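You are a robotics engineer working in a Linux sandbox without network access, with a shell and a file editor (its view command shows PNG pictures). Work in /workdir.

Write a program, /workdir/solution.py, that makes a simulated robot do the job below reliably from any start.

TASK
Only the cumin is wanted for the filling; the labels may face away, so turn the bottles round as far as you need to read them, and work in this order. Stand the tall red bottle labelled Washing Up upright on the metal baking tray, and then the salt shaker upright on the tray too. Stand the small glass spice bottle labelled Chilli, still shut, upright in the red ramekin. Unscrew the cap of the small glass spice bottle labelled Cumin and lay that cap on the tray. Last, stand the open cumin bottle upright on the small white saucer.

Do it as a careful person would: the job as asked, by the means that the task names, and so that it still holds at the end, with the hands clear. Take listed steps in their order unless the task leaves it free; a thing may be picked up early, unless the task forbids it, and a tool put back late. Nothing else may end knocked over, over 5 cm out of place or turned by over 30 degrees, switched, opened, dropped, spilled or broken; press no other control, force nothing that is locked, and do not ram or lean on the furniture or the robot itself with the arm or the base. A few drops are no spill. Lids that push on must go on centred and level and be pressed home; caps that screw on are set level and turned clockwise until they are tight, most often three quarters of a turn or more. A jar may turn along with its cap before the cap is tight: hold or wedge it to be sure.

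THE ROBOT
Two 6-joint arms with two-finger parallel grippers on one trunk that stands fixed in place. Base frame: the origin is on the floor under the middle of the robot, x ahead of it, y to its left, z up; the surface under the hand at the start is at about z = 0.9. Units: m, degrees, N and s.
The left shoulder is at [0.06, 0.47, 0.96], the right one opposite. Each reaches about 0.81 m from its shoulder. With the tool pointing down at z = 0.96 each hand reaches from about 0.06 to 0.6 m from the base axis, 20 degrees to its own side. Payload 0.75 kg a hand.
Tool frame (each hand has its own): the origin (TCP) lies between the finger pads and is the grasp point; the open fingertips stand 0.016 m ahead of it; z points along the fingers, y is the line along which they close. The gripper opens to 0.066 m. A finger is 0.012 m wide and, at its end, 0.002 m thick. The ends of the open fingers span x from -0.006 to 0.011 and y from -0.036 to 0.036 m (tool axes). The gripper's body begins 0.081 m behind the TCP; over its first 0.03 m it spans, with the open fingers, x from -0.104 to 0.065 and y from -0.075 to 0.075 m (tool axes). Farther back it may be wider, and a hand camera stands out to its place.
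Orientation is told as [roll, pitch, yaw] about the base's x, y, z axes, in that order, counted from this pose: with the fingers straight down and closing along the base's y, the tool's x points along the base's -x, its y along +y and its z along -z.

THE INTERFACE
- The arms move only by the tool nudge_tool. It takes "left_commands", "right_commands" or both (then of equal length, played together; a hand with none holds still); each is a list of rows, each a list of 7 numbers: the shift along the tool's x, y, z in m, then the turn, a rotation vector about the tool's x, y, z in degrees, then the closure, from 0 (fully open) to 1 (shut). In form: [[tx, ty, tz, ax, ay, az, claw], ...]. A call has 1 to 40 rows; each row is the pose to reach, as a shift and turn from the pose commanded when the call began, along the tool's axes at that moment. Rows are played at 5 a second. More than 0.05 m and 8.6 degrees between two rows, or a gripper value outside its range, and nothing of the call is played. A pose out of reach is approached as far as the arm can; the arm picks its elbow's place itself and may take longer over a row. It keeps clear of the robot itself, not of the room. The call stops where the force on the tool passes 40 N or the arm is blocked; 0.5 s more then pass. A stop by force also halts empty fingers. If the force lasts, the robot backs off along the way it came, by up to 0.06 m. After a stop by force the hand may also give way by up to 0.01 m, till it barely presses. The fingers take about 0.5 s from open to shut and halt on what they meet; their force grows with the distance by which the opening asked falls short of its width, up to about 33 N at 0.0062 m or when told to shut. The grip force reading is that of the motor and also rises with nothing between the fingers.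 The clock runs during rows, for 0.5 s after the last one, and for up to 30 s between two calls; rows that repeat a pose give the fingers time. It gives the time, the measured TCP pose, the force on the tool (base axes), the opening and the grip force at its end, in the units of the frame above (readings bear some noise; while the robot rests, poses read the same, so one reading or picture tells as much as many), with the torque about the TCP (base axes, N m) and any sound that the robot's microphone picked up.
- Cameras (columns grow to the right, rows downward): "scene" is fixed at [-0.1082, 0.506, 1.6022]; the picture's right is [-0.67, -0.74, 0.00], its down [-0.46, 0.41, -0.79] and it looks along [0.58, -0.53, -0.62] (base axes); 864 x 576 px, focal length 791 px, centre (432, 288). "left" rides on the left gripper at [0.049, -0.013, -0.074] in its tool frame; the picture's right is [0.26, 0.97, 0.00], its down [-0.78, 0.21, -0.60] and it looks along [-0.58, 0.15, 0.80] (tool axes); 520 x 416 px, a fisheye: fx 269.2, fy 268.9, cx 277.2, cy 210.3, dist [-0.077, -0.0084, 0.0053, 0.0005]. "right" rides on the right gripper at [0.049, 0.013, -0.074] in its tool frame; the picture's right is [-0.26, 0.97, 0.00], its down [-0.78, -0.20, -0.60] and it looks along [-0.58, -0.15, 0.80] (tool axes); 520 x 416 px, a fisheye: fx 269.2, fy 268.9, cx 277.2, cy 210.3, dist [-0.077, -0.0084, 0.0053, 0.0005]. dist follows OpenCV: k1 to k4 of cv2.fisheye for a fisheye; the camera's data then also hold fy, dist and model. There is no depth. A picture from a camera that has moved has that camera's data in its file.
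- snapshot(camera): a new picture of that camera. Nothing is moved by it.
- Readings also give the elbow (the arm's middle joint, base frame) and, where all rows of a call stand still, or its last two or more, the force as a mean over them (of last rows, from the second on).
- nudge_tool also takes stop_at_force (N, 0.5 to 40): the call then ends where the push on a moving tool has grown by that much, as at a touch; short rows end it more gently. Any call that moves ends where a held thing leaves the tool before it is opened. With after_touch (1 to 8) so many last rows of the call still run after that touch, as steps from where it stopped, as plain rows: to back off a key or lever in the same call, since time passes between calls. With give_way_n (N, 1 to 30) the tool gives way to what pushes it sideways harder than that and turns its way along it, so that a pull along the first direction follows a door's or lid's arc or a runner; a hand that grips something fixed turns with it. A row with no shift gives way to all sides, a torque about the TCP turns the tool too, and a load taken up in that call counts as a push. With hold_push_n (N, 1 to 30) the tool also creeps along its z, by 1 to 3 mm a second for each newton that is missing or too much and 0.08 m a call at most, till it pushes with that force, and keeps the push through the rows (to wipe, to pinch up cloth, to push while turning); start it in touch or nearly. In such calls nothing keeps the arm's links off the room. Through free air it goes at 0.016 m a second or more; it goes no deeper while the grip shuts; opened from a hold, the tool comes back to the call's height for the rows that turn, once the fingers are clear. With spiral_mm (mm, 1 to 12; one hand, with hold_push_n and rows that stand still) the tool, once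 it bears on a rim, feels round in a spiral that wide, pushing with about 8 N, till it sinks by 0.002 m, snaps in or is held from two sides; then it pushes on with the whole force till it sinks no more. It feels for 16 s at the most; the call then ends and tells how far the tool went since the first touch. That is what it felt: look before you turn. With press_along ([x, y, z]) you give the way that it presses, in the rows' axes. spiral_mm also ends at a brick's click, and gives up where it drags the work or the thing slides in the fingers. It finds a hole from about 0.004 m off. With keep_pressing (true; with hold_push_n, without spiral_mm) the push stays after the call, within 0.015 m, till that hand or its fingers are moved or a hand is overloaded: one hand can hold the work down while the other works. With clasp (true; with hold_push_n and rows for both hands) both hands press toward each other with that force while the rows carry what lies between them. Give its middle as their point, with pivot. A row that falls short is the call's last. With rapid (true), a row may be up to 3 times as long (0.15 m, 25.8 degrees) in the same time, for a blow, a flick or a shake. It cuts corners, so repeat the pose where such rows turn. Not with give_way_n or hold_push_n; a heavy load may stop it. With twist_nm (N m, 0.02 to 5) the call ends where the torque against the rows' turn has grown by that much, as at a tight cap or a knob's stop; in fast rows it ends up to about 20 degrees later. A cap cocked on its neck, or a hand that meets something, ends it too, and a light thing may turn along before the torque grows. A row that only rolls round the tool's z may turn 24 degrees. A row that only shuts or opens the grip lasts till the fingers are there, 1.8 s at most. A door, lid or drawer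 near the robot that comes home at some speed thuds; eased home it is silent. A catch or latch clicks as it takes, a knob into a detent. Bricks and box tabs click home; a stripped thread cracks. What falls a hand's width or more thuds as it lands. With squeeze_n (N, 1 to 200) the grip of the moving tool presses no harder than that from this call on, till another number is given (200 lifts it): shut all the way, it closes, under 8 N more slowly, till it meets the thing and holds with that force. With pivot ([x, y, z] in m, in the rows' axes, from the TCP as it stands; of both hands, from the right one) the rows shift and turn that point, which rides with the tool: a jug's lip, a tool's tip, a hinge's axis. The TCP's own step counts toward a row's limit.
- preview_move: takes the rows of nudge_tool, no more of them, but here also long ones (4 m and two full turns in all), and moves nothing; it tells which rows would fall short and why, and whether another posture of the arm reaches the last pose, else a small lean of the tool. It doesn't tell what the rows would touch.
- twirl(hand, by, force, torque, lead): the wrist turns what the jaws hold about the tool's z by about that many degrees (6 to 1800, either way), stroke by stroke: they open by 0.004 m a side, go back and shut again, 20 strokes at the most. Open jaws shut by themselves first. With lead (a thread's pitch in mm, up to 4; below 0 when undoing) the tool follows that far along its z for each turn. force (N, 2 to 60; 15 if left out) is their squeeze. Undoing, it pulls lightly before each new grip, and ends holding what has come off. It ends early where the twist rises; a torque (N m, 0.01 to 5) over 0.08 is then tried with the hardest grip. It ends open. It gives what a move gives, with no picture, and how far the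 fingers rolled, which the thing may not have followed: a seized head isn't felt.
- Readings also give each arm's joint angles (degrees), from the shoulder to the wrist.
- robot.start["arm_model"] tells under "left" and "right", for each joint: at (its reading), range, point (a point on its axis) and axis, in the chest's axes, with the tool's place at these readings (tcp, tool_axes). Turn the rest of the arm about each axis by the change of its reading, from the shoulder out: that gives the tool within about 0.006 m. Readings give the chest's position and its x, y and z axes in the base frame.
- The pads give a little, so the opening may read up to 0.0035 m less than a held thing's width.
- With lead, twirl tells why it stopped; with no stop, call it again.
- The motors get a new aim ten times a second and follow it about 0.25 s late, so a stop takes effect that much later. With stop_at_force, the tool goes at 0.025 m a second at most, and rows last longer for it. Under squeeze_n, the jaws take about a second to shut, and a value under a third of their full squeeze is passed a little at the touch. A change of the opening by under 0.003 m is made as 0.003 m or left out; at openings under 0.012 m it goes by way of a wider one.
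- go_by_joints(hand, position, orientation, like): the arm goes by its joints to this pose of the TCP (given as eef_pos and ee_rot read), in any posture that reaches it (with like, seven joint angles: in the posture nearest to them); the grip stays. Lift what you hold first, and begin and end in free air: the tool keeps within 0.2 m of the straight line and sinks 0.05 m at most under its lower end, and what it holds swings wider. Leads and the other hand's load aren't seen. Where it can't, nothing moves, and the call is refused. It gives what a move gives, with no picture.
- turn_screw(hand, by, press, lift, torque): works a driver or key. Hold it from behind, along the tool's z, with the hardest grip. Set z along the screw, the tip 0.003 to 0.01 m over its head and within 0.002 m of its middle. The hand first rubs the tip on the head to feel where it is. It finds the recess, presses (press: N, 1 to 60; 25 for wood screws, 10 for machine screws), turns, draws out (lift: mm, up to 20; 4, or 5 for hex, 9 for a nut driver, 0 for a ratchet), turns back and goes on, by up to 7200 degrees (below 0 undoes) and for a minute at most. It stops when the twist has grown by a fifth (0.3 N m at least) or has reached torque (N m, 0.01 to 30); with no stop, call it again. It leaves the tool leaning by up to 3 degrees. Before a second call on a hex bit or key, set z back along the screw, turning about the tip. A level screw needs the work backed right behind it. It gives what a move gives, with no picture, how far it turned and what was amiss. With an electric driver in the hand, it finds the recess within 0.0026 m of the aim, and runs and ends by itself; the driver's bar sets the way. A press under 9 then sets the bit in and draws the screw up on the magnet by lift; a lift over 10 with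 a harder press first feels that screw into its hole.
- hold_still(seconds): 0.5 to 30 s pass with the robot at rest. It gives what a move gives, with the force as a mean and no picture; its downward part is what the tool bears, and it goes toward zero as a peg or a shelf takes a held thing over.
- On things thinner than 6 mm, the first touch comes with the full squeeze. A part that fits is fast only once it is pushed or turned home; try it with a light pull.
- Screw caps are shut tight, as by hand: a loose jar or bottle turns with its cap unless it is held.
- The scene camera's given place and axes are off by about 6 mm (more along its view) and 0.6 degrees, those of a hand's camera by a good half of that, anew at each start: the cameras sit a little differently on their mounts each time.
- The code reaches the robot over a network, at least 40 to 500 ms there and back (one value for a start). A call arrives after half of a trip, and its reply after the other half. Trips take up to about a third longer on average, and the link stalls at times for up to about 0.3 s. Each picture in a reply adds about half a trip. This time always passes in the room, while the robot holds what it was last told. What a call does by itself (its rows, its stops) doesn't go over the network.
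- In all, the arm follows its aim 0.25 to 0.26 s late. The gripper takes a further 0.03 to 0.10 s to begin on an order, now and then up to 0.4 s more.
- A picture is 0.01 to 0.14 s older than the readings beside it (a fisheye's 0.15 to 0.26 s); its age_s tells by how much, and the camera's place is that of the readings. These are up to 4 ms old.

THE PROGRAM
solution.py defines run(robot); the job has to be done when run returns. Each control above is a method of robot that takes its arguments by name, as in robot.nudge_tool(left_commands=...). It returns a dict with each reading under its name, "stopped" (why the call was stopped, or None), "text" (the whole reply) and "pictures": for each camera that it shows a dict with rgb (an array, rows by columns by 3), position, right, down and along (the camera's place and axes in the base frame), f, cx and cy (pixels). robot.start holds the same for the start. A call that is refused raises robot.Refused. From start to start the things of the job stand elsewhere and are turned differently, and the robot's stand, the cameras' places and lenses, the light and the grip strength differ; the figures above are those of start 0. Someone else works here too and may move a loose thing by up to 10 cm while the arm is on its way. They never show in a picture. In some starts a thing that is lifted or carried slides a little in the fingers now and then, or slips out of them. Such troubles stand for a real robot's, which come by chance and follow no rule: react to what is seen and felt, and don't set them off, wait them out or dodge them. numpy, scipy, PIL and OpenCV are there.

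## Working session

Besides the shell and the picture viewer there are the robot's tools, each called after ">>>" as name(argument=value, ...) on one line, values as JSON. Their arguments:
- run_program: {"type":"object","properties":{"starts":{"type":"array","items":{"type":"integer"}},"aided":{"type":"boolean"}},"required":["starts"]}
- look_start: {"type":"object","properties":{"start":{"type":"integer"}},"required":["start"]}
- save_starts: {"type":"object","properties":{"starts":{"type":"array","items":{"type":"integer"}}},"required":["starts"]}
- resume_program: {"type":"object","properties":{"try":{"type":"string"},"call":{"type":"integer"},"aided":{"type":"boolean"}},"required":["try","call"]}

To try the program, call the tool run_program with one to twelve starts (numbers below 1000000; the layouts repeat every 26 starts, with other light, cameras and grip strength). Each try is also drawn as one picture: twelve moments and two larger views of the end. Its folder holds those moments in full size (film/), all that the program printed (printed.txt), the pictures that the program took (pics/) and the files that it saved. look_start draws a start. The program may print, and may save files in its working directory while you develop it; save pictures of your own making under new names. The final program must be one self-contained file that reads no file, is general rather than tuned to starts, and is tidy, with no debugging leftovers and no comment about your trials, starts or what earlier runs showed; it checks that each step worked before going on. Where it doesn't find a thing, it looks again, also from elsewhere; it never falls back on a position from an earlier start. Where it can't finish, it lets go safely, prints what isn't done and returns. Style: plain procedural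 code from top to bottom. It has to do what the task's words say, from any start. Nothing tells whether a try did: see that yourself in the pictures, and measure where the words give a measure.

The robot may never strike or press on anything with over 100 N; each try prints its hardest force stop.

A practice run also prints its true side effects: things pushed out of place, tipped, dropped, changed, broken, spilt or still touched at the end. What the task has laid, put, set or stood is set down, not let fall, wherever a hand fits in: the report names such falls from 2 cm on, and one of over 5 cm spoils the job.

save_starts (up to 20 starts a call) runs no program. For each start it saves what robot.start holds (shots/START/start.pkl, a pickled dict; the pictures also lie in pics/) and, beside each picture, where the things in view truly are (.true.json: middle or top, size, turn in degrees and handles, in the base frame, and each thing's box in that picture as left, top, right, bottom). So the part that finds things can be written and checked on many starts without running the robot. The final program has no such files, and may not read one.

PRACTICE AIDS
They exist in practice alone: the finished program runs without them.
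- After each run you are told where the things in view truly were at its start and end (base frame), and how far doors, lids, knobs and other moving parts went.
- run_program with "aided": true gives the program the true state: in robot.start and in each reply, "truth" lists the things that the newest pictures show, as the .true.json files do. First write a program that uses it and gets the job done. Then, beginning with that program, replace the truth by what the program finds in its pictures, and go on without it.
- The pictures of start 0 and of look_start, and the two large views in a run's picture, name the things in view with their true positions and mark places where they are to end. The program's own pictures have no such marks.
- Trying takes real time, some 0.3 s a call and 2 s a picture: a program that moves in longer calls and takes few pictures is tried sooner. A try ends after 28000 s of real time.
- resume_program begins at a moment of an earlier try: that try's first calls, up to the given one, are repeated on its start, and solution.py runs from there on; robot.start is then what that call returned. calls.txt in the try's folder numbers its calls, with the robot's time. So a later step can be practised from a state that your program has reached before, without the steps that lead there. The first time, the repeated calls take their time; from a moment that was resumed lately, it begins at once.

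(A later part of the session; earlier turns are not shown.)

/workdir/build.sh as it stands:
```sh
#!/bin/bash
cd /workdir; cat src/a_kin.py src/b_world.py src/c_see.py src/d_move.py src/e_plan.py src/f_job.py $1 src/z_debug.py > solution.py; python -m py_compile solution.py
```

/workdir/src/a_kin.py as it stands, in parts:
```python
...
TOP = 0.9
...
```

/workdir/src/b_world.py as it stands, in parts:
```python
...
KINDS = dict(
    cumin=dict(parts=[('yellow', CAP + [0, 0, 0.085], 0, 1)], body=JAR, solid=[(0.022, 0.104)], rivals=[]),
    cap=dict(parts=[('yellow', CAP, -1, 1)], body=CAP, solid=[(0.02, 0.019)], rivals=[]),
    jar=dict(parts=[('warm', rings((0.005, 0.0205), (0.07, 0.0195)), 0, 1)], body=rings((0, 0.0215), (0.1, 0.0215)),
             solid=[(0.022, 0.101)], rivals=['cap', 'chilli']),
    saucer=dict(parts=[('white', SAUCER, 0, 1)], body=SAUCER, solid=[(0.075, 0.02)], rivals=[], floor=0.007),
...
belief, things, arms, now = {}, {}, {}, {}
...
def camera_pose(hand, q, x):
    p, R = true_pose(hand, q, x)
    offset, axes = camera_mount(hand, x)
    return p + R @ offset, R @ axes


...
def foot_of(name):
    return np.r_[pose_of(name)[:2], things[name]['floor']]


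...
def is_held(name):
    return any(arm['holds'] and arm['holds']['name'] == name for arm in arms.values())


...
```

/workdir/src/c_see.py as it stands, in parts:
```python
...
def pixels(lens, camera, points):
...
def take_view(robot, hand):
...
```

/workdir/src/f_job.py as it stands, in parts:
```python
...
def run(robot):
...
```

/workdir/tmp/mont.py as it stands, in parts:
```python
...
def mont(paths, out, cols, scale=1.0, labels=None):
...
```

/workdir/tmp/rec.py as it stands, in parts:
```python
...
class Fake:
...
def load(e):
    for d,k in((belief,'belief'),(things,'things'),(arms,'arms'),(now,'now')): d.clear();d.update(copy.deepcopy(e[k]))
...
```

```bash
cd /workdir; cat src/e_plan.py
```

```text
# ---------------------------------------------------------------- planning

WORK_SPOT = np.array([0.39, 0.12])
TRAY_SPOTS = dict(bottle=(0.03, 0.02), salt=(-0.07, -0.08), cap=(-0.08, 0.13))
# (pitch, height on the thing, how unwelcome)
BODY_GRIPS = [(30, 0.062, 0), (40, 0.062, 0.2), (22, 0.062, 0.7), (50, 0.065, 1), (65, 0.07, 2)]
GRIPS = dict(bottle=[(30, 0.2, 0), (20, 0.2, 0.3), (10, 0.2, 1), (45, 0.202, 3)],
             salt=[(45, 0.055, 0), (35, 0.055, 0.3), (55, 0.06, 0.5), (25, 0.06, 1.5), (70, 0.068, 2)],
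             chilli=BODY_GRIPS + [(35, 0.094, 4), (80, 0.085, 4)], cumin=BODY_GRIPS + [(35, 0.094, 4), (80, 0.085, 4)],
             jar=BODY_GRIPS, cap=[(90, 0.02, 0), (80, 0.021, 0.5), (70, 0.022, 1.5), (60, 0.023, 3)])
STROKE = 40


def clearance(points, ignore=()):
    """The least distance of the points from the things on the counter."""
    least = 1.0
    for name in on_counter():
        if name not in ignore:
            above = points[..., 2] - things[name]['floor']
            if name == 'tray':
                depth = inside(name, points[..., :2])
                gaps = [(np.maximum(-depth, depth - 0.02), above - 0.018), (-depth, above - 0.004)]
            else:
                apart = np.linalg.norm(points[..., :2] - pose_of(name)[:2], axis=-1)
                gaps = [(apart - radius, above - height) for radius, height in KINDS[name]['solid']]
            least = min([least] + [np.maximum(*gap).min() for gap in gaps])
    return least


def hand_clearance(hand, q, ignore=()):
    """The room round an arm. The fingertips may come near the surface when they are after the cap."""
    points = arm_cloud(hand, q)
    if 'cap' in ignore:
        points[:, 2] = np.maximum(points[:, 2], true_pose(hand, q)[0][2])
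    return min(clearance(points, ignore), points[:, 2].min() - TOP)


def sweep(corners):
    return np.concatenate([np.linspace(a, b, int(abs(b - a).max() / (3 * DEG)) + 2)[1:] for a, b in zip(corners, corners[1:])])


def spare_room(hand, path):
    """How much more room the empty hand has along a path than it should; it needs less near the two ends."""
    other_arm = cKDTree(arm_cloud(other(hand), read_joints(other(hand))))
    room = np.array([min(hand_clearance(hand, q), other_arm.query(arm_cloud(hand, q), distance_upper_bound=0.06)[0].min())
                     for q in path])
    places = np.array([true_pose(hand, q)[0] for q in path])
    from_ends = np.minimum(*(np.linalg.norm(places - end, axis=1) for end in places[[0, -1]]))
    return (room - np.minimum(0.035, min(room[[0, -1]].min() - 0.004, 0.008) + 0.25 * from_ends)).min()


def travel(robot, hand, stance):
    """Take the empty hand to a stance by the shortest of a few ways that keeps clear of the things."""
    start, goal = read_joints(hand), joints_for(hand, stance)
    if goal is None:
        return False
    ways = [[start, goal]]
    for reach, height, pitch in ((0.5, 1.17, 45), (0.4, 1.2, 50), (0.55, 1.25, 30), (0.35, 1.28, 45), (0.25, 1.25, 60)):
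        vias = [joints_for(hand, np.r_[SHOULDER[hand][:2] + reach * np.array([np.cos(q[0]), np.sin(q[0])]), height, pitch, 0, 0])
                for q in (start, goal)]
        if vias[0] is not None and vias[1] is not None:
            ways += [[start, vias[0], goal], [start, vias[1], goal], [start, *vias, goal]]
    best = (-np.inf, None)
    for way in sorted(ways, key=lambda way: np.linalg.norm(np.diff(way, axis=0), axis=1).sum()):
        path = np.r_[[start], sweep(way)]
        best = max(best, (spare_room(hand, path), path), key=lambda pair: pair[0])
        if best[0] >= 0:
            break
    DBG4('travel', hand, np.round(stance, 3).tolist(), round(best[0], 3))
    return follow(robot, hand, best[1][1:])


def hover_height(hand, stance, name):
    """How far above a stance the whole gripper is over the top of the thing."""
    lowest = (GRIPPER @ stance_axes(hand, stance).T)[:, 2].min() + stance[2]
    return things[name]['floor'] + max(0.05, KINDS[name]['solid'][-1][1] + 0.014) - lowest


def stance_cost(hand, stance, rise, ignore):
    """How unwelcome a stance and the way up from it are, by tight room and a stretched arm."""
    low, high = joints_for(hand, stance), joints_for(hand, raised(stance, rise))
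    if low is None or high is None or abs(high - low)[3] > 60 * DEG:
        return np.inf
    room = hand_clearance(hand, low, ignore)
    if room < 0.007:
        return np.inf
    stretch = max(0, 45 - min(low[2], high[2]) / DEG)
    return (max(0, 0.022 - room) / 0.006) ** 2 + (stretch / 12) ** 2 + (stance[4] / 25) ** 2


def opening_stances(xy):
    """The right hand's stance low on the cumin bottle, and the left hand's on its cap, halfway through a stroke."""
    outward, to_right = xy - SHOULDER['left'][:2], SHOULDER['right'][:2] - xy
    roll = np.arctan2(outward[1], outward[0]) - np.arctan2(to_right[1], to_right[0])
    return np.r_[xy, TOP + 0.058, 11, 0, 0], np.r_[xy, TOP + 0.103, 90, 0, roll / DEG]


def rolled(stance, by):
    return stance + [0, 0, 0, 0, 0, by]


def opens_at(xy):
    """Whether both hands have room and reach to open the cumin bottle at this place."""
    hold, top = opening_stances(xy)
    return floor_at(xy) == TOP and 7 > stance_cost('right', hold, 0.11, ['cumin']) + max(
        stance_cost('left', rolled(top, by), 0.05, ['cumin']) for by in (-STROKE, 0, STROKE))


def landing_spots(name, goal):
    """Where the foot of a thing may go on a goal, each with how unwelcome it is, the best first."""
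    radius = KINDS[name]['solid'][0][0]
    if goal == 'counter':
        spots = np.array([[x, y] for x in np.arange(0.37, 0.54, 0.02) for y in np.arange(-0.1, 0.32, 0.02)])
        costs = (np.linalg.norm(spots - WORK_SPOT, axis=1) / 0.06) ** 2
        if name == 'cumin':
            costs += [0 if opens_at(spot) else 20 for spot in spots]
    elif goal == 'tray':
        spots = np.array([[x, y] for x in np.arange(-0.09, 0.1, 0.02) for y in np.arange(-0.16, 0.17, 0.02)])
        costs = (np.linalg.norm(spots - TRAY_SPOTS[name], axis=1) / 0.05) ** 2
        spots = pose_of(goal)[:2] + spots @ rz(pose_of(goal)[2])[:2, :2].T
        costs[inside(goal, spots) < radius + 0.02] = np.inf
    else:
        return [(0, np.r_[pose_of(goal)[:2], TOP + KINDS[goal]['floor']])]
    found = []
    for k in np.argsort(costs)[:np.isfinite(costs).sum()]:
        foot = np.r_[spots[k], floor_at(spots[k])]
        room = clearance(foot[None], (name, goal)) - radius if foot[2] == TOP or goal == 'tray' else 0
        if room > 0.015:
            found.append((costs[k] + (max(0, 0.06 - room) / 0.02) ** 2, foot))
    return sorted(found, key=lambda pair: pair[0])


def carry_height(goal):
    return 0.06 if goal == 'ramekin' else 0.035


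def set_down_stances(hand, name, spots, pitch, height):
    """The stances that set a thing, held at this pitch and height, on one of the spots, the best first."""
    found = []
    for cost, foot in spots:
        if found and cost > min(pair[0] for pair in found) + 1:
            break
        for dip, over, extra in GRIPS['cap'] if name == 'cap' else [(pitch, height, 0)]:
            for swing in (0, -20, 20):
                stance = np.r_[foot + over * UP, dip, swing, 0]
                total = cost + extra + stance_cost(hand, stance, 0.07, [name])
                if np.isfinite(total):
                    found.append((total, stance))
    return sorted(found, key=lambda pair: pair[0])


def best_grasp(name, goal):
    """The hand and stance that take a thing best for setting it on its goal."""
    best, spots = (np.inf, None, None), landing_spots(name, goal)
    for hand in HANDS:
        for pitch, height, cost in GRIPS[name]:
            options = []
            for swing in (0, -20, 20, -40, 40):
                stance = np.r_[foot_of(name) + height * UP, pitch, swing, 0]
                options.append((cost + stance_cost(hand, stance, hover_height(hand, stance, name), [name]), stance))
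            cost, stance = min(options, key=lambda pair: pair[0])
            if cost < best[0]:
                ends = set_down_stances(hand, name, spots, pitch, height)
                if ends and cost + ends[0][0] < best[0]:
                    best = (cost + ends[0][0], hand, stance)
    return best


def carry_way(hand, start, end, goal):
    """Stances that carry the held thing from one stance to just above another: low, and round other things."""
    held, near = arms[hand]['holds'], read_joints(hand)
    aside = np.r_[unit(np.cross(end[:3] - start[:3], UP)), 0, 0, 0]
    above = raised(end, carry_height(goal))
    best = (-np.inf, None)
    for extra in (0, 0.025, 0.05, 0.09, 0.13):
        a, b = (raised(stance, above[2] + extra - stance[2]) for stance in (start, end))
        for share, detour in [(0.5, 0)] + [(s, d * side) for d in (0.04, 0.08, 0.12) for s in (0.5, 0.2, 0.8) for side in (1, -1)]:
            way = [start, a, a + share * (b - a) + detour * aside, b, above]
            path = straight(hand, way[int(a[2] > start[2]):], near)
            if path is not None:
                load = np.array([p + held['body'] @ R.T for p, R in (true_pose(hand, q) for q in path)])
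                room = [hand_clearance(hand, q) for q in path]
                spare = min(clearance(load) + 0.005, *room) - min(0.015, room[0], room[-1]) + 0.002
                if load[..., 0].min() > 0.3 or detour == 0:
                    best = max(best, (spare, way), key=lambda pair: pair[0])
            if best[0] >= 0:
                return best[1]
    return best[1] if best[0] > -0.008 else None
```

```bash
cd /workdir; cat src/f_job.py src/z_debug.py
```

```text
# ---------------------------------------------------------------- the job

STEPS = [('bottle', 'tray', 'the washing-up bottle stands on the tray'),
         ('salt', 'tray', 'the salt shaker stands on the tray'),
         ('chilli', 'ramekin', 'the chilli bottle stands in the ramekin'),
         ('cap', 'tray', 'the cap of the cumin bottle lies on the tray'),
         ('jar', 'saucer', 'the open cumin bottle stands on the saucer')]
WATCH = dict(left=np.array([0.33, 0.26, 1.27, 68, 0, 0]), right=np.array([0.3, -0.22, 1.24, 70, 0, 0]))
VIEWPOINTS = [('left', WATCH['left']), ('right', WATCH['right']),
              ('left', np.array([0.3, 0.39, 1.28, 72, 0, 0])), ('left', np.array([0.27, 0.14, 1.24, 68, 0, 0])),
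              ('right', np.array([0.29, -0.06, 1.2, 64, 0, 0])), ('right', np.array([0.42, -0.12, 1.19, 62, 0, 0])),
              ('left', np.array([0.45, 0.22, 1.27, 55, 0, 0])), ('left', np.array([0.42, 0.42, 1.27, 60, 0, 0]))]


def is_at(hand, stance):
    return np.linalg.norm(tcp(hand) - stance[:3]) < 0.03


def stand_by(robot, hand):
    if not is_at(hand, WATCH[hand]):
        travel(robot, hand, WATCH[hand])
    if not arms[hand]['in_step']:
        get_in_step(robot, hand)


def get_ready(robot):
    for hand in HANDS:
        q = read_joints(hand)
        tucked = joints_for(hand, np.r_[SHOULDER[hand][:2] + 0.28 * np.array([np.cos(q[0]), np.sin(q[0])]), 1.28, 65, 0, 0])
        follow(robot, hand, sweep([q, tucked]))
        get_in_step(robot, hand)
    for hand in ('right', 'left'):
        for y, roll in ((0.45, 0), (0.3, 0), (0.4, 40)):
            travel(robot, hand, np.array([0.45, y if hand == 'left' else y - 0.7, 1.34, 5, 0, roll]))
            if calibrate_camera(robot, hand):
                break
            DBG4('calibration failed', hand)
        stand_by(robot, hand)


def survey(robot, names, least=2):
    """Look from one viewpoint after another until each of these things has been seen anew, and from two sides."""
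    since, names = now['time'], [name for name in names if name in things and things[name]['exists']]
    for count, (hand, stance) in enumerate(VIEWPOINTS, 1):
        stand_by(robot, other(hand))
        if not is_at(hand, stance):
            travel(robot, hand, stance)
        look(robot, hand, KINDS)
        missing = [name for name in names if things[name]['seen'] < since or not is_sure(name)]
        if count >= least and not missing:
            break
    stand_by(robot, hand)
    DBG4('SURVEY', count, 'missing', missing)
    return not missing


def peek(robot, hand, name, stance):
    """From just short of a thing, check that it still stands where the stance expects it."""
    hover = raised(stance, hover_height(hand, stance, name))
    for back, pitch in ((0.035, 50), (0.06, 42), (0.09, 35)):
        spot = np.r_[hover[:3] - back * unit(stance_axes(hand, stance)[:, 2] * [1, 1, 0]), max(pitch, stance[3]), stance[4:]]
        while joints_for(hand, spot) is not None and hand_clearance(hand, joints_for(hand, spot)) < 0.012:
            spot = raised(spot, 0.02)
        if travel(robot, hand, spot):
            return name in look(robot, hand) and np.linalg.norm(pose_of(name)[:2] - stance[:2]) < 0.012
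    return False


def reach_for(robot, hand, name, stance):
    """Lower the open fingers round a thing. Gives the stance reached, or None with the hand clear of it."""
    if not peek(robot, hand, name, stance):
        DBG4('NOT SEEN', name)
        return None
    stance = np.r_[pose_of(name)[:2], stance[2:]]
    hover = raised(stance, hover_height(hand, stance, name))
    if travel(robot, hand, hover) and settle(robot, hand, hover):
        if move_straight(robot, hand, [hover, stance]) and settle(robot, hand, stance):
            return stance
        rise_clear(robot, hand, name, stance)
    return None


def rise_clear(robot, hand, name, stance):
    stance = np.r_[tcp(hand), stance[3:]]
    for share in (1, 0.8, 0.6):
        if move_straight(robot, hand, [stance, raised(stance, max(0.02, share * hover_height(hand, stance, name)))]):
            break


def has_grip(hand):
    return now[hand + '_width'] > 0.01


def take_hold(hand, name):
    p, R = true_pose(hand, read_joints(hand))
    arms[hand]['holds'] = dict(name=name, body=(placed(name, KINDS[name]['body'], pose_of(name)) - p) @ R,
                               width=now[hand + '_width'], height=p[2] - things[name]['floor'])


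def let_go(robot, hand, name, stance):
    """Open the fingers and rise clear of the thing."""
    if arms[hand]['holds']:
        arms[hand]['holds'] = None
        assume(name, np.r_[tcp(hand)[:2], pose_of(name)[2]], 0.01)
    set_claw(robot, hand, 0)
    rise_clear(robot, hand, name, stance)


def lower_to_touch(robot, hand, stance):
    """Go down in small steps until the hand stops following, a little below the stance at most."""
    stuck = 0
    while stuck < 2 and tcp(hand)[2] > stance[2] - 0.02 and has_grip(hand):
        z = tcp(hand)[2]
        if not step_to(robot, hand, raised(stance, z - stance[2] - 0.004)):
            break
        stuck = stuck + 1 if tcp(hand)[2] > z - 0.0015 else 0
        DBG4('  down', np.round((tcp(hand) - stance[:3]) * 1e3, 1), now[hand + '_ft_force'], now[hand + '_width'])
    return stuck == 2


def bring_over(robot, hand, stance, goal):
    """Carry the held thing to just above its goal. Gives the stance that would set it down there."""
    held = arms[hand]['holds']
    for _, end in set_down_stances(hand, held['name'], landing_spots(held['name'], goal), stance[3], held['height'])[:6]:
        way = carry_way(hand, np.r_[tcp(hand), stance[3:]], end, goal)
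        if way:
            DBG4('way', np.round(way, 3).tolist())
            if move_straight(robot, hand, way[:2]) and has_grip(hand):
                DBG4('lifted', now[hand + '_width'])
                if move_straight(robot, hand, way[1:], 0.018) and settle(robot, hand, way[-1]) and has_grip(hand):
                    DBG4('carried', now[hand + '_width'])
                    return end
            return None
    DBG4('NO WAY')
    return None


def carry(robot, hand, stance, goal):
    """Take the held thing from a stance to its goal, following the goal if that is moved, and set it down."""
    name = arms[hand]['holds']['name']
    for _ in range(3):
        end = bring_over(robot, hand, stance, goal)
        if end is None:
            break
        stance = end
        if goal == 'counter':
            break
        before = pose_of(goal).copy()
        look(robot, hand)
        if is_at(other(hand), WATCH[other(hand)]):
            look(robot, other(hand), [goal])
        if np.linalg.norm((pose_of(goal) - before)[:2]) < 0.006:
            break
    if has_grip(hand):
        if end is not None:
            move_straight(robot, hand, [raised(end, carry_height(goal)), raised(end, 0.016)])
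        else:
            stance = np.r_[tcp(hand)[:2], floor_at(tcp(hand)[:2]) + arms[hand]['holds']['height'], stance[3:]]
        lower_to_touch(robot, hand, stance)
    let_go(robot, hand, name, stance)


def shift(robot, name, goal):
    """One attempt at moving a thing to a goal. False if no hand can do that from where it stands."""
    cost, hand, stance = best_grasp(name, goal)
    DBG4('PLAN', name, goal, round(cost, 2), hand, stance if stance is None else np.round(stance, 3).tolist())
    if hand is None:
        return False
    stance = reach_for(robot, hand, name, stance)
    if stance is not None:
        set_claw(robot, hand, 1)
        DBG4('closed', hand, name, now[hand + '_width'], now[hand + '_gripper_force'])
        if has_grip(hand):
            take_hold(hand, name)
            carry(robot, hand, stance, goal)
        else:
            let_go(robot, hand, name, stance)
    stand_by(robot, hand)
    return True


def unscrew(robot, top):
    """Turn the cap anticlockwise, stroke by stroke, until a light pull lifts it off the bottle in the right hand."""
    first, last = rolled(top, STROKE), rolled(top, -STROKE)
    for stroke in range(12):
        if not (move_straight(robot, 'left', [last if stroke else top, first], 0.03) and settle(robot, 'left', first)):
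            return False
        set_claw(robot, 'left', 1)
        if not (has_grip('left') and has_grip('right') and move_straight(robot, 'left', [first, last], 0.025)):
            return False
        if stroke >= 2:
            apart = tcp('left')[2] - tcp('right')[2]
            step_to(robot, 'left', np.r_[last[:2], tcp('left')[2] + 0.01, last[3:]])
            DBG4('pull', stroke, round((tcp('left')[2] - tcp('right')[2] - apart) * 1e3, 1), now['left_width'], now['right_width'])
            if tcp('left')[2] - tcp('right')[2] > apart + 0.005:
                return move_straight(robot, 'left', [raised(last, 0.01), raised(last, 0.035)]) and has_grip('right')
            step_to(robot, 'left', last)
        set_claw(robot, 'left', 0.24)
    return False


def open_cumin(robot):
    """One attempt at holding the cumin bottle, taking its cap off and laying that on the tray."""
    hold = reach_for(robot, 'right', 'cumin', opening_stances(pose_of('cumin')[:2])[0])
    if hold is None:
        return
    set_claw(robot, 'right', 1)
    DBG4('holding', now['right_width'])
    assume('cumin', pose_of('cumin').copy(), 0.004)
    top = opening_stances(pose_of('cumin')[:2])[1]
    hover = raised(top, 0.05)
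    outside = hover + np.r_[0.1 * unit(SHOULDER['left'][:2] - top[:2]), 0.04, 0, 0, 0]
    if has_grip('right') and travel(robot, 'left', outside) and move_straight(robot, 'left', [outside, hover], 0.02):
        if 'cumin' in look(robot, 'left'):
            top[:2] = hover[:2] = pose_of('cumin')[:2]
            set_claw(robot, 'left', 0.15)
            if settle(robot, 'left', hover) and move_straight(robot, 'left', [hover, top]) and unscrew(robot, top):
                lay_cap_down(robot, rolled(top, -STROKE))
        if arms['left']['claw'] > 0:
            set_claw(robot, 'left', 0)
            here = np.r_[tcp('left'), top[3:5], top[5] + (read_joints('left')[5] - joints_for('left', top)[5]) / DEG]
            move_straight(robot, 'left', [here, hover, outside])
    stand_by(robot, 'left')
    let_go(robot, 'right', 'jar' if things['jar']['exists'] else 'cumin', hold)


def lay_cap_down(robot, stance):
    place = pose_of('cumin').copy()
    things['cumin'].update(exists=False, known=False)
    assume('jar', place, 0.004)
    assume('cap', np.r_[tcp('left')[:2], 0], 0.004)
    things['cap']['floor'] = tcp('left')[2] - GRIPS['cap'][0][1]
    take_hold('left', 'cap')
    stance = np.r_[tcp('left'), stance[3:]]
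    away = np.r_[stance[:2] + 0.1 * unit(stance[:2] - SHOULDER['right'][:2]), stance[2:5], 0]
    move_straight(robot, 'left', [stance, away], 0.018)
    carry(robot, 'left', away, 'tray')


def is_done(name, goal):
    margin = dict(tray=0.008 + KINDS[name]['solid'][0][0], ramekin=0.02, saucer=0.055)[goal]
    return things[name]['exists'] and is_sure(name) and inside(goal, pose_of(name)[:2]) > margin


def attempt(robot, name, goal):
    """One attempt at a step, or at what has to come first for it."""
    if not things[name]['exists']:
        if opens_at(pose_of('cumin')[:2]):
            open_cumin(robot)
            return survey(robot, ['cumin', 'cap', 'jar', 'tray'])
        name, goal = 'cumin', 'counter'
    if not shift(robot, name, goal):
        shift(robot, name, 'counter')
    return survey(robot, [name, goal])


def run(robot):
    begin(robot.start)
    get_ready(robot)
    survey(robot, KINDS, 5)
    for name, goal, _ in STEPS:
        for _ in range(5):
            if is_done(name, goal):
                break
            if not attempt(robot, name, goal):
                DBG4('LOST')
                if name not in ('salt', 'cap', 'jar'):
                    return print('lost', name)
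                if not is_sure(name) and things[name]['exists']:
                    print('not verified', name)
                    break
    print([name for name, goal, _ in STEPS if not is_done(name, goal)], 'not done')


import pickle, time, traceback
_L = {}
_LOG = open('log.txt', 'w')
_REC = []
def DBG(name, view, near, vis, score, pose): _L[name] = '%s %.2f/%.1f' % (name[:3], near, vis) + (' G%.2f(%.2f,%.2f)' % (score, *pose[:2]) if score != near else '')
def DBG2(name, view, s, n): _L[name] += ' s%.0f' % s
def DBG4(*a): print('%.0f' % now['time'], *a, file=_LOG, flush=True)
def DBG5(name, score, vis, pose): _L[name] = _L.get(name, name[:3]) + ' G%.2f/%.1f(%.2f,%.2f)' % (score, vis, *pose[:2])
def DBG3(view):
    DBG4('look#%d' % len(_REC), view['hand'][0], ' | '.join(v for v in _L.values() if '/0.0' not in v)); _L.clear()
    import copy
    _REC.append(dict(hand=view['hand'], jpg=cv2.imencode('.png', view['lens']['rgb'])[1], lens={k: v for k, v in view['lens'].items() if k != 'rgb'},
                     belief=copy.deepcopy(belief), things=copy.deepcopy(things), arms=copy.deepcopy(arms), now={k: v for k, v in now.items() if k not in ('pictures', 'arm_model')}))
_run = run
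def run(robot):
    t0 = time.process_time()
    try: _run(robot)
    finally:
        DBG4('cpu', time.process_time() - t0)
        pickle.dump(_REC, open('rec.pkl', 'wb'))
```

```bash
cd /workdir; ls runs | tail -30; cat tmp/sm.py; cat tmp/rec.py; cat mkres.py; python tmp/sm.py 012
```

```text
006_start3
006_start9
007_start0
007_start4
008_start1
008_start11
008_start14
008_start17
008_start2
008_start20
008_start5
008_start7
009_start0
010_start0
010_start1
010_start2
010_start3
011_start0
012_start105
012_start111
012_start113
012_start116
012_start117
012_start118
012_start121
012_start122
012_start123
012_start125
012_start126
012_start129
import sys,glob,re
for d in sorted(glob.glob('/workdir/runs/%s*'%sys.argv[1])):
    out=[];last=None;w=None
    for l in open(d+'/log.txt'):
        t,k,*r=l.split()
        if k=='down': last=re.search(r'\[(.*?)\]',l).group(1).split()[2];continue
        if last is not None and k!='CUT': out.append('v'+last);last=None
        if k=='PLAN': out.append('\n   %s %s>%s %s'%(t,r[0],r[1][:3],r[3][0]))
        elif k=='closed': w=r[2];out.append('w%.1f'%(float(w)*1e3))
        elif k in('lifted','carried'):
            if r[0]!=w: out.append('%s%.1f'%(k[0],float(r[0])*1e3))
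            w=r[0]
        elif k=='CUT': out.append('CUT@%s %s'%(t,' '.join(r)[:70]))
        elif k=='pull': out.append('p'+r[1])
        elif k=='holding': out.append('\n   %s HOLD%.1f'%(t,float(r[0])*1e3))
        elif k=='SURVEY':
            if int(r[0])>2: out.append('S'+''.join(r).replace('missing','').replace('[]',''))
        elif k=='travel':
            if float(r[-1])<0: out.append('T'+r[-1])
        elif k in('NOT','NO','calibration') or k.isupper(): out.append(' '.join([k]+r)[:90]+'@'+t)
    s=' '.join(out)
    print(d.split('_')[-1],s if len(sys.argv)>2 else s.replace('\n   ','| '))
# python tmp/rec.py run_dir idx idx ... : re-run look on recorded pictures, draw overlay
import sys,glob,pickle,time,copy; sys.path.insert(0,'/workdir/tmp')
from mont import mont
exec(''.join(open('/workdir/src/'+f).read() for f in('a_kin.py','b_world.py','c_see.py','d_move.py','e_plan.py')))
np.set_printoptions(suppress=True,linewidth=200,precision=3)
L={}
def DBG(name,view,near,vis,score,pose): L[name]='%s %.2f/%.1f'%(name[:3],near,vis)+(' G%.2f'%score if score!=near else '')
def DBG2(name,view,s,n): L[name]+=' s%.0f n%d'%(s,n)
def DBG5(name, score, vis, pose): L[name] = L.get(name, name[:3]) + ' G%.2f/%.1f(%.2f,%.2f)' % (score, vis, *pose[:2])
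def DBG3(view): pass
def DBG4(*a): print(*a)
class Fake:
    def hold_still(s,**k): return s.e['now']
    def snapshot(s,camera): return dict(pictures={camera:dict(s.e['lens'],rgb=cv2.imdecode(s.e['jpg'],1))})
def load(e):
    for d,k in((belief,'belief'),(things,'things'),(arms,'arms'),(now,'now')): d.clear();d.update(copy.deepcopy(e[k]))
def draw(view,z=1.5,lines=True):
    im=cv2.resize(np.uint8(np.clip(view['rgb'],0,255))[...,::-1],None,fx=z,fy=z);im=im.copy();m=cv2.resize(np.uint8(view['blind']),None,fx=z,fy=z)>0
    if not lines: return im
    im[m,0]=np.maximum(im[m,0],90)
    cam=camera_pose(view['hand'],view['q'],belief['x'])
    for n in KINDS:
        if things[n]['known'] and not is_held(n):
            for c,cl,_,_ in KINDS[n]['parts']:
                cv2.polylines(im,[np.int32((pixels(view['lens'],cam,outline(placed(n,cl,pose_of(n)),cam[0],60)[0])*z+.25)*16)],True,(0,255,0) if things[n]['seen']==now['time'] else (255,0,255),1,cv2.LINE_AA,4)
    return im
if __name__=='__main__':
    ims=[];lab=[];redo=False;lines=True
    for a in sys.argv[1:]:
        if a=='redo': redo=True;continue
        if a=='raw': lines=False;continue
        if not a.isdigit(): D=pickle.load(open(glob.glob('/workdir/runs/*'+a+'/rec.pkl')[-1],'rb'));continue
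        e=D[int(a)];R=Fake();R.e=e;load(e)
        if redo:
            for t in things.values(): t['seen']=min(t['seen'],now['time']-1)
            L.clear();v=look(R,e['hand']);print(a,' | '.join(L.values()))
        else: v=take_view(R,e['hand'])
        ims.append(draw(v,lines=lines));lab.append(a)
    n=len(ims);mont(ims,'/workdir/tmp/a.png',2 if n<5 else 3,(1 if n<3 else .85) if n<5 else .6,lab)
# python mkres.py run_dir look_index extra.py : build a solution that resumes from that look with function go(robot) of extra.py
import sys,pickle,base64,zlib,glob,os
d=glob.glob('runs/*'+sys.argv[1])[-1];e=pickle.load(open(d+'/rec.pkl','rb'))[int(sys.argv[2])]
st={k:e[k] for k in('belief','things','arms','now')}
call=[l.split()[0] for l in open(d+'/calls.txt') if 'snapshot' in l and abs(float(l.split()[1])-e['now']['time'])<0.3]
open('tmp/res.py','w').write('''
import pickle, base64, zlib
def run(robot):
    st = pickle.loads(zlib.decompress(base64.b64decode(%r)))
    for d, k in ((belief, 'belief'), (things, 'things'), (arms, 'arms'), (now, 'now')): d.update(st[k])
    go(robot)
'''%base64.b64encode(zlib.compress(pickle.dumps(st)))+open(sys.argv[3]).read())
os.system('./build.sh tmp/res.py');print(d,'call',call)
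start105 S5 | 59 bottle>tra l w29.3 l16.6 v31.7 S3 | 117 salt>tra l w36.3 v-3.2 | 173 chilli>ram r w37.2 v-2.6 S4 | 265 HOLD41.0 p0.0 p10.4 l37.4 v-1.4 S3 | 427 jar>sau l w41.0 v-3.1
start111 S5 | 58 bottle>tra l w28.8 v2.2 | 106 salt>tra l w36.3 v-2.3 S4 | 178 chilli>ram r w37.1 v-2.3 S5 | 257 cumin>cou l w42.3 v-0.5 S3 | 335 HOLD39.8 p0.8 p8.0 l37.9 v-4.1 | 481 jar>sau l w41.9 v-0.2
start113 S5 | 57 bottle>tra l w29.0 v1.4 S3 | 128 salt>tra l w36.4 v-2.7 | 184 chilli>ram r w37.4 v-1.6 S5 | 278 HOLD40.3 p0.5 p8.9 l38.1 v-4.7 S4 | 437 jar>sau l w40.9 v-1.8
start116 S5 | 62 bottle>tra l w29.0 c27.1 v4.1 | 125 salt>tra l w36.3 v-1.7 S8['salt'] LOST@227 | 227 chilli>ram r w37.3 v-0.2 S6 | 315 cumin>cou l w40.9 v-1.2 S3 | 396 HOLD39.6 p-0.2 p10.5 l37.3 v-5. | 550 jar>sau r w40.9 v-1.6 S3
start117 S5 | 57 bottle>tra l w29.1 v0.8 | 107 salt>tra l w36.9 v-2.2 S3 | 176 chilli>ram l w37.2 v-0.7 S5 | 250 cumin>cou l w41.5 v0.3 S3 | 329 HOLD40.0 p0.9 p12.2 l37.5 v-4. S3 | 487 jar>sau l w41.2 v0.1
start118 S5 | 60 bottle>tra l w27.9 v1.2 | 113 salt>tra l w36.0 l35.4 v3. S8['salt'] LOST@213 | 213 chilli>ram r w37.1 v-2.2 S5 | 294 cumin>cou l w42.2 l41.1 v20.8 S3 | 371 HOLD40.5 p0.3 p9.4 l37.1 v2.1 | 525 jar>sau l w41.8 c41.1 v-1.4 S3
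start121 S8['bottle'] | 84 bottle>tra l w29.5 v1.4 S3 | 166 salt>tra l w36.5 v-1.6 | 226 chilli>ram r w37.0 v-0.3 S5 | 328 HOLD40.9 p-0.5 p7.6 l38.0 v-3.8 | 480 jar>sau l w40.3 v-0.7 S3
start122 S5 | 65 bottle>tra l w27.3 v-0.5 | 126 salt>tra l w35.9 v0. S8['salt'] LOST@230 | 230 chilli>ram r w37.0 v-2. S6 | 315 cumin>cou l w41.0 v-0.5 S3 | 398 HOLD40.0 p-0.0 p10.1 l37.3 v0.6 S6 | 575 jar>sau r NOT SEEN jar@582 S5 | 614 jar>sau r NOT SEEN jar@620 S8['jar'] LOST@672
start123 S5 | 60 bottle>tra l w28.9 l28.6 v1.5 | 111 salt>tra l w36.2 CUT@138 left stopped in row 27 (left hand): the force on the tool passed its l CUT@141 left stopped in row 4 (left hand): the force on the tool passed its li v29.6 | 156 chilli>ram r w37.0 v-1.1 S6 | 236 cumin>cou l w41.3 c41.0 v-0.1 S3 | 316 HOLD39.2 p-0.7 p6.8 l37.3 v1.9 S3 | 466 jar>sau r w40.8 v0.
start125 S5 | 58 bottle>tra l w28.1 c27.0 v4.5 S3 | 128 salt>tra l w36.7 v-1.9 | 188 chilli>ram r w40.8 v-3.2 S5 | 290 HOLD41.0 p0.6 p10.4 l37.3 v1.1 S4 | 456 jar>sau l w42.1 CUT@476 left stopped in row 9 (left hand): the held thing left the tool; the c v33.8 S4 | 513 jar>sau l w41.8 v-0.4 S3
start126 S5 | 71 bottle>tra l w28.8 l16.5 v28.1 S3 | 139 salt>tra l w36.7 l35.0 c32.3 CUT@182 left None ["left hand out of reach, approached as far as the arm can:  v22.5 S3 | 206 chilli>ram r w37.2 v0.6 S5 | 297 cumin>cou l w42.2 c41.4 v-0.3 S3 | 392 HOLD40.3 p0.9 p8.7 l37.4 v2.1 | 558 jar>sau l w40.7 v-0.6
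start129 S5 | 68 bottle>tra l w27.4 v2. | 138 salt>tra l w36.6 v-0.9 S4 | 234 chilli>ram r w37.7 v-0.4 S6 | 331 cumin>cou l w41.1 v-0.9 S3 | 418 HOLD40.0 p0.2 p11.1 l37.4 v-1.7 S3 | 589 jar>sau r w41.4 v-2. S4
```

View /workdir/start0/pics/000_scene.png

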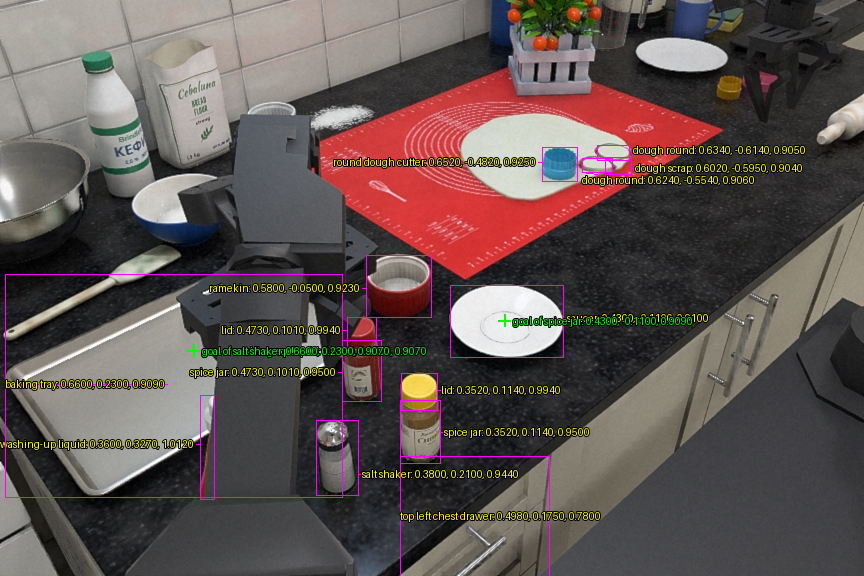

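```bash
cd /workdir; ls runs/012_start121; cat tmp/mont.py; cat tmp/crop.py; grep -n look runs/012_start121/log.txt | head -14 | cut -c1-260; grep -n "look" runs/012_start122/log.txt | tail -28 | grep -o "look#[0-9]* .\|jar [^|]*" | paste -sd' ' | fold -w 200
```

```text
calls.txt
film
film.png
log.txt
pics
printed.txt
rec.pkl
solution.py
import sys, cv2, numpy as np
def mont(paths, out, cols, scale=1.0, labels=None):
    ims=[]
    for i,p in enumerate(paths):
        im=cv2.imread(p) if isinstance(p,str) else p.copy()
        if scale!=1: im=cv2.resize(im,None,fx=scale,fy=scale,interpolation=cv2.INTER_AREA if scale<1 else cv2.INTER_CUBIC)
        l=labels[i] if labels else (p[-28:] if isinstance(p,str) else str(i))
        cv2.putText(im,str(l),(3,14),0,0.45,(0,0,0),3);cv2.putText(im,str(l),(3,14),0,0.45,(0,255,255),1)
        ims.append(im)
    h=max(i.shape[0] for i in ims);w=max(i.shape[1] for i in ims)
    rows=(len(ims)+cols-1)//cols
    M=np.zeros((rows*h,cols*w,3),np.uint8)
    for k,im in enumerate(ims):
        M[k//cols*h:k//cols*h+im.shape[0],k%cols*w:k%cols*w+im.shape[1]]=im
    cv2.imwrite(out,M)
if __name__=='__main__':
    mont(sys.argv[4:],sys.argv[1],int(sys.argv[2]),float(sys.argv[3]))
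# crop.py x y z half  run idx... : crops round a 3D point
import sys; sys.path.insert(0,'/workdir/tmp')
from rec import *
P=np.array(list(map(float,sys.argv[1:4])));H=float(sys.argv[4]);ims=[];lab=[]
for a in sys.argv[5:]:
    if ',' in a: P=np.array(eval(a));continue
    if not a.isdigit(): D=pickle.load(open(glob.glob('/workdir/runs/*'+a+'/rec.pkl')[-1],'rb'));continue
    e=D[int(a)];R=Fake();R.e=e;load(e);v=take_view(R,e['hand']);cam=camera_pose(v['hand'],v['q'],belief['x'])
    u=pixels(v['lens'],cam,P);h=H*270/np.linalg.norm(P-cam[0]);s=110/h
    M=np.array([[-s,0,110+s*u[0]],[0,-s,110+s*u[1]]])
    ims.append(cv2.warpAffine(np.uint8(np.clip(v['lens']['rgb']*arms[e['hand']]['gain'],0,255))[...,::-1].copy(),M,(220,220),flags=cv2.INTER_CUBIC));lab.append(a)
mont(ims,'/workdir/tmp/a.png',6,1,lab)
5:33 look#0 l cum G1.00/1.0(0.33,0.18) | sau G0.96/0.8(0.40,-0.08) | bot G0.62/0.5(0.35,0.42) | ram G0.98/1.0(0.55,-0.02) | chi G0.96/0.9(0.39,0.08) | tra G0.96/0.9(0.65,0.25) | sal G0.70/1.0(0.39,0.26)
6:38 look#1 r sau 0.17/1.0 G0.80/0.6(0.82,-0.04) | bot G0.44/1.0(0.42,-0.11) | ram 0.17/1.0 G0.98/1.0(0.56,0.02) | tra 0.76/0.7 s3
8:45 look#2 l cum 1.00/1.0 s3 | sau 0.99/0.8 s1 | bot G0.81/1.0(0.35,0.43) | ram 0.26/0.2 | chi 0.99/0.9 s0 | tra 0.99/0.8 s3 | sal 0.89/1.0 s1
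10:52 look#3 l cum 0.95/1.0 s7 | sau 1.00/1.0 s1 | ram 0.96/0.9 s3 | chi 1.00/0.9 s1 | tra 1.00/0.7 s1 | sal 0.79/1.0 s1
13:60 look#4 r cum 1.00/0.7 s3 | sau 0.95/1.0 s2 | ram 0.99/1.0 s2 | chi 0.98/0.9 s5 | tra 0.74/0.7 s3 | sal 0.65/0.4 s1
15:66 look#5 r cum 1.00/1.0 s0 | sau 0.97/0.6 s1 | bot 0.28/0.2 | ram 0.97/1.0 s0 | chi 0.97/0.9 s1 | tra 0.91/0.7 s2 | sal 0.98/0.6 s1
18:74 look#6 l sau 0.98/0.6 s3 | ram 0.96/1.0 s1 | tra 1.00/0.7 s1
20:80 look#7 l ram 0.99/1.0 s0 | tra 1.00/1.0 s1
25:90 look#8 l cum 0.92/0.6 s3 | bot 0.80/1.0 s4 | ram 0.98/1.0 s2 | chi 0.65/0.6 s1 | tra 0.81/0.5 s1 | sal 0.93/0.9 s1
34:123 look#9 l tra 0.10/0.1
35:125 look#10 r sau 1.00/1.0 s0 | ram 1.00/1.0 s0 | tra 0.77/0.5 s1
44:155 look#11 l cum 1.00/1.0 s1 | sau 1.00/0.8 s0 | bot 0.22/0.1 | ram 0.99/1.0 s1 | chi 1.00/0.9 s1 | tra 1.00/0.9 s1 | sal 0.73/1.0 s1
45:157 look#12 r sau 1.00/1.0 s0 | bot 0.96/1.0 s0 | ram 1.00/1.0 s0 | tra 0.80/0.6 s1
47:162 look#13 l cum 1.00/1.0 s1 | sau 1.00/0.8 s0 | bot 0.94/1.0 s3 | ram 0.34/0.2 | chi 0.99/0.9 s1 | tra 1.00/0.8 s0 | sal 0.86/1.0 s1
look#30 l look#31 l look#32 r look#33 l look#34 r look#35 l look#36 l look#37 l jar 0.61/1.0 s15  look#38 r jar 0.30/0.3  look#39 l jar 0.63/1.0 s25 G0.64/1.0(0.40,0.10)  look#40 l jar 0.35/1.0 G0.69/
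1.0(0.40,0.11)  look#41 r jar 0.36/1.0 G0.63/1.0(0.39,0.12)  look#42 r jar 0.61/1.0 s3  look#43 r jar 0.54/1.0  look#44 l jar 0.62/1.0 s129 G0.67/1.0(0.40,0.11)  look#45 r jar 0.31/0.3  look#46 l jar 
0.61/1.0 s32 G0.60/1.0(0.39,0.12)  look#47 l jar 0.66/1.0 G0.65/1.0(0.39,0.12)  look#48 r jar 0.61/1.0 s2  look#49 r jar 0.54/1.0  look#50 l jar 0.63/1.0 s112 G0.67/1.0(0.40,0.11)  look#51 r jar 0.30/
0.3  look#52 l jar 0.65/1.0 s61 G0.60/1.0(0.40,0.10)  look#53 l jar 0.67/1.0 s42 G0.63/1.0(0.40,0.11)  look#54 r jar 0.40/1.0 G0.60/1.0(0.38,0.12)  look#55 r jar 0.37/1.0 G0.60/1.0(0.39,0.12)  look#56
 l look#57 l
```

```bash
cd /workdir; cat > tmp/thing.py <<'E'
# thing.py name half  run[:last_n] ... : crops round a thing in all looks in which it exists and is in the picture
import sys; sys.path.insert(0,'/workdir/tmp')
from rec import *
name=sys.argv[1];H=float(sys.argv[2]);ims=[];lab=[];S=75
for a in sys.argv[3:]:
    a,sel=(a.split(':')+[''])[:2]
    D=pickle.load(open(glob.glob('/workdir/runs/*'+a+'/rec.pkl')[-1],'rb'));mine=[]
    for i,e in enumerate(D):
        load(e)
        if not things[name]['known'] or is_held(name): continue
        if name=='salt' and things[name]['floor']==TOP: continue
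        R=Fake();R.e=e;v=take_view(R,e['hand']);cam=camera_pose(v['hand'],v['q'],belief['x'])
        P=foot_of(name)+[0,0,KINDS[name]['body'][:,2].max()/2]
        u=pixels(v['lens'],cam,P);h=H*270/np.linalg.norm(P-cam[0]);s=S/h
        if not(10<u[0]<510 and 10<u[1]<406) or v['blind'][int(u[1]),int(u[0])]: continue
        M=np.array([[-s,0,S+s*u[0]],[0,-s,S+s*u[1]]])
        mine.append((cv2.warpAffine(np.uint8(np.clip(v['lens']['rgb']*arms[e['hand']]['gain'],0,255))[...,::-1].copy(),M,(2*S,2*S),flags=cv2.INTER_CUBIC),'%s:%d%s'%(a[-3:],i,e['hand'][0])))
    mine=eval('mine[%s]'%sel.replace('_',':')) if sel else mine
    ims+=[m[0] for m in mine];lab+=[m[1] for m in mine]
mont(ims,'/workdir/tmp/a.png',9,1,lab)
E
python tmp/thing.py jar 0.075 012_start122:0_9 012_start105:0_9 012_start116:0_9 012_start123 012_start125 012_start129 012_start118
```

```text
(no output)
```

View /workdir/tmp/a.png

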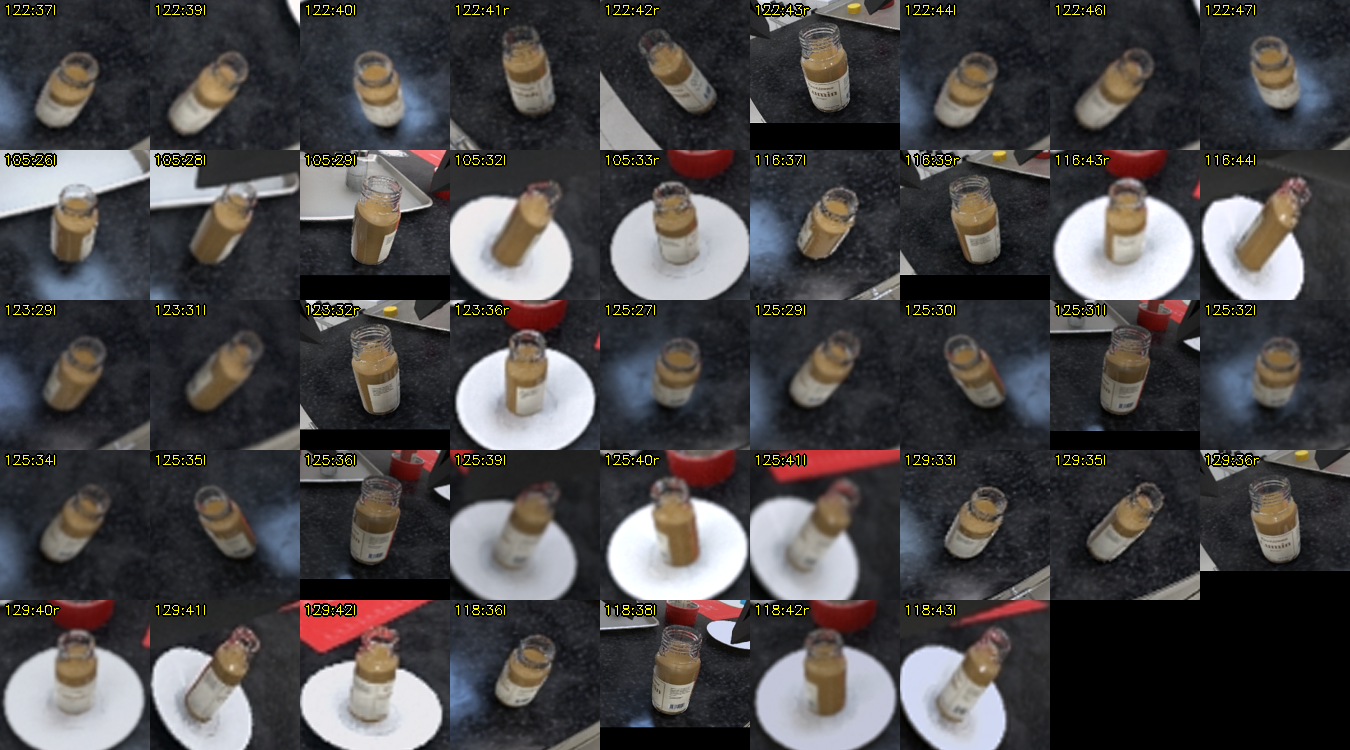

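```bash
cd /workdir; python tmp/thing.py salt 0.07 012_start122:0_9 012_start105:0_5 012_start116:0_9 012_start118:0_9 012_start126:0_7 012_start125:0_3 012_start129:0_3 
```

```text
(no output)
```

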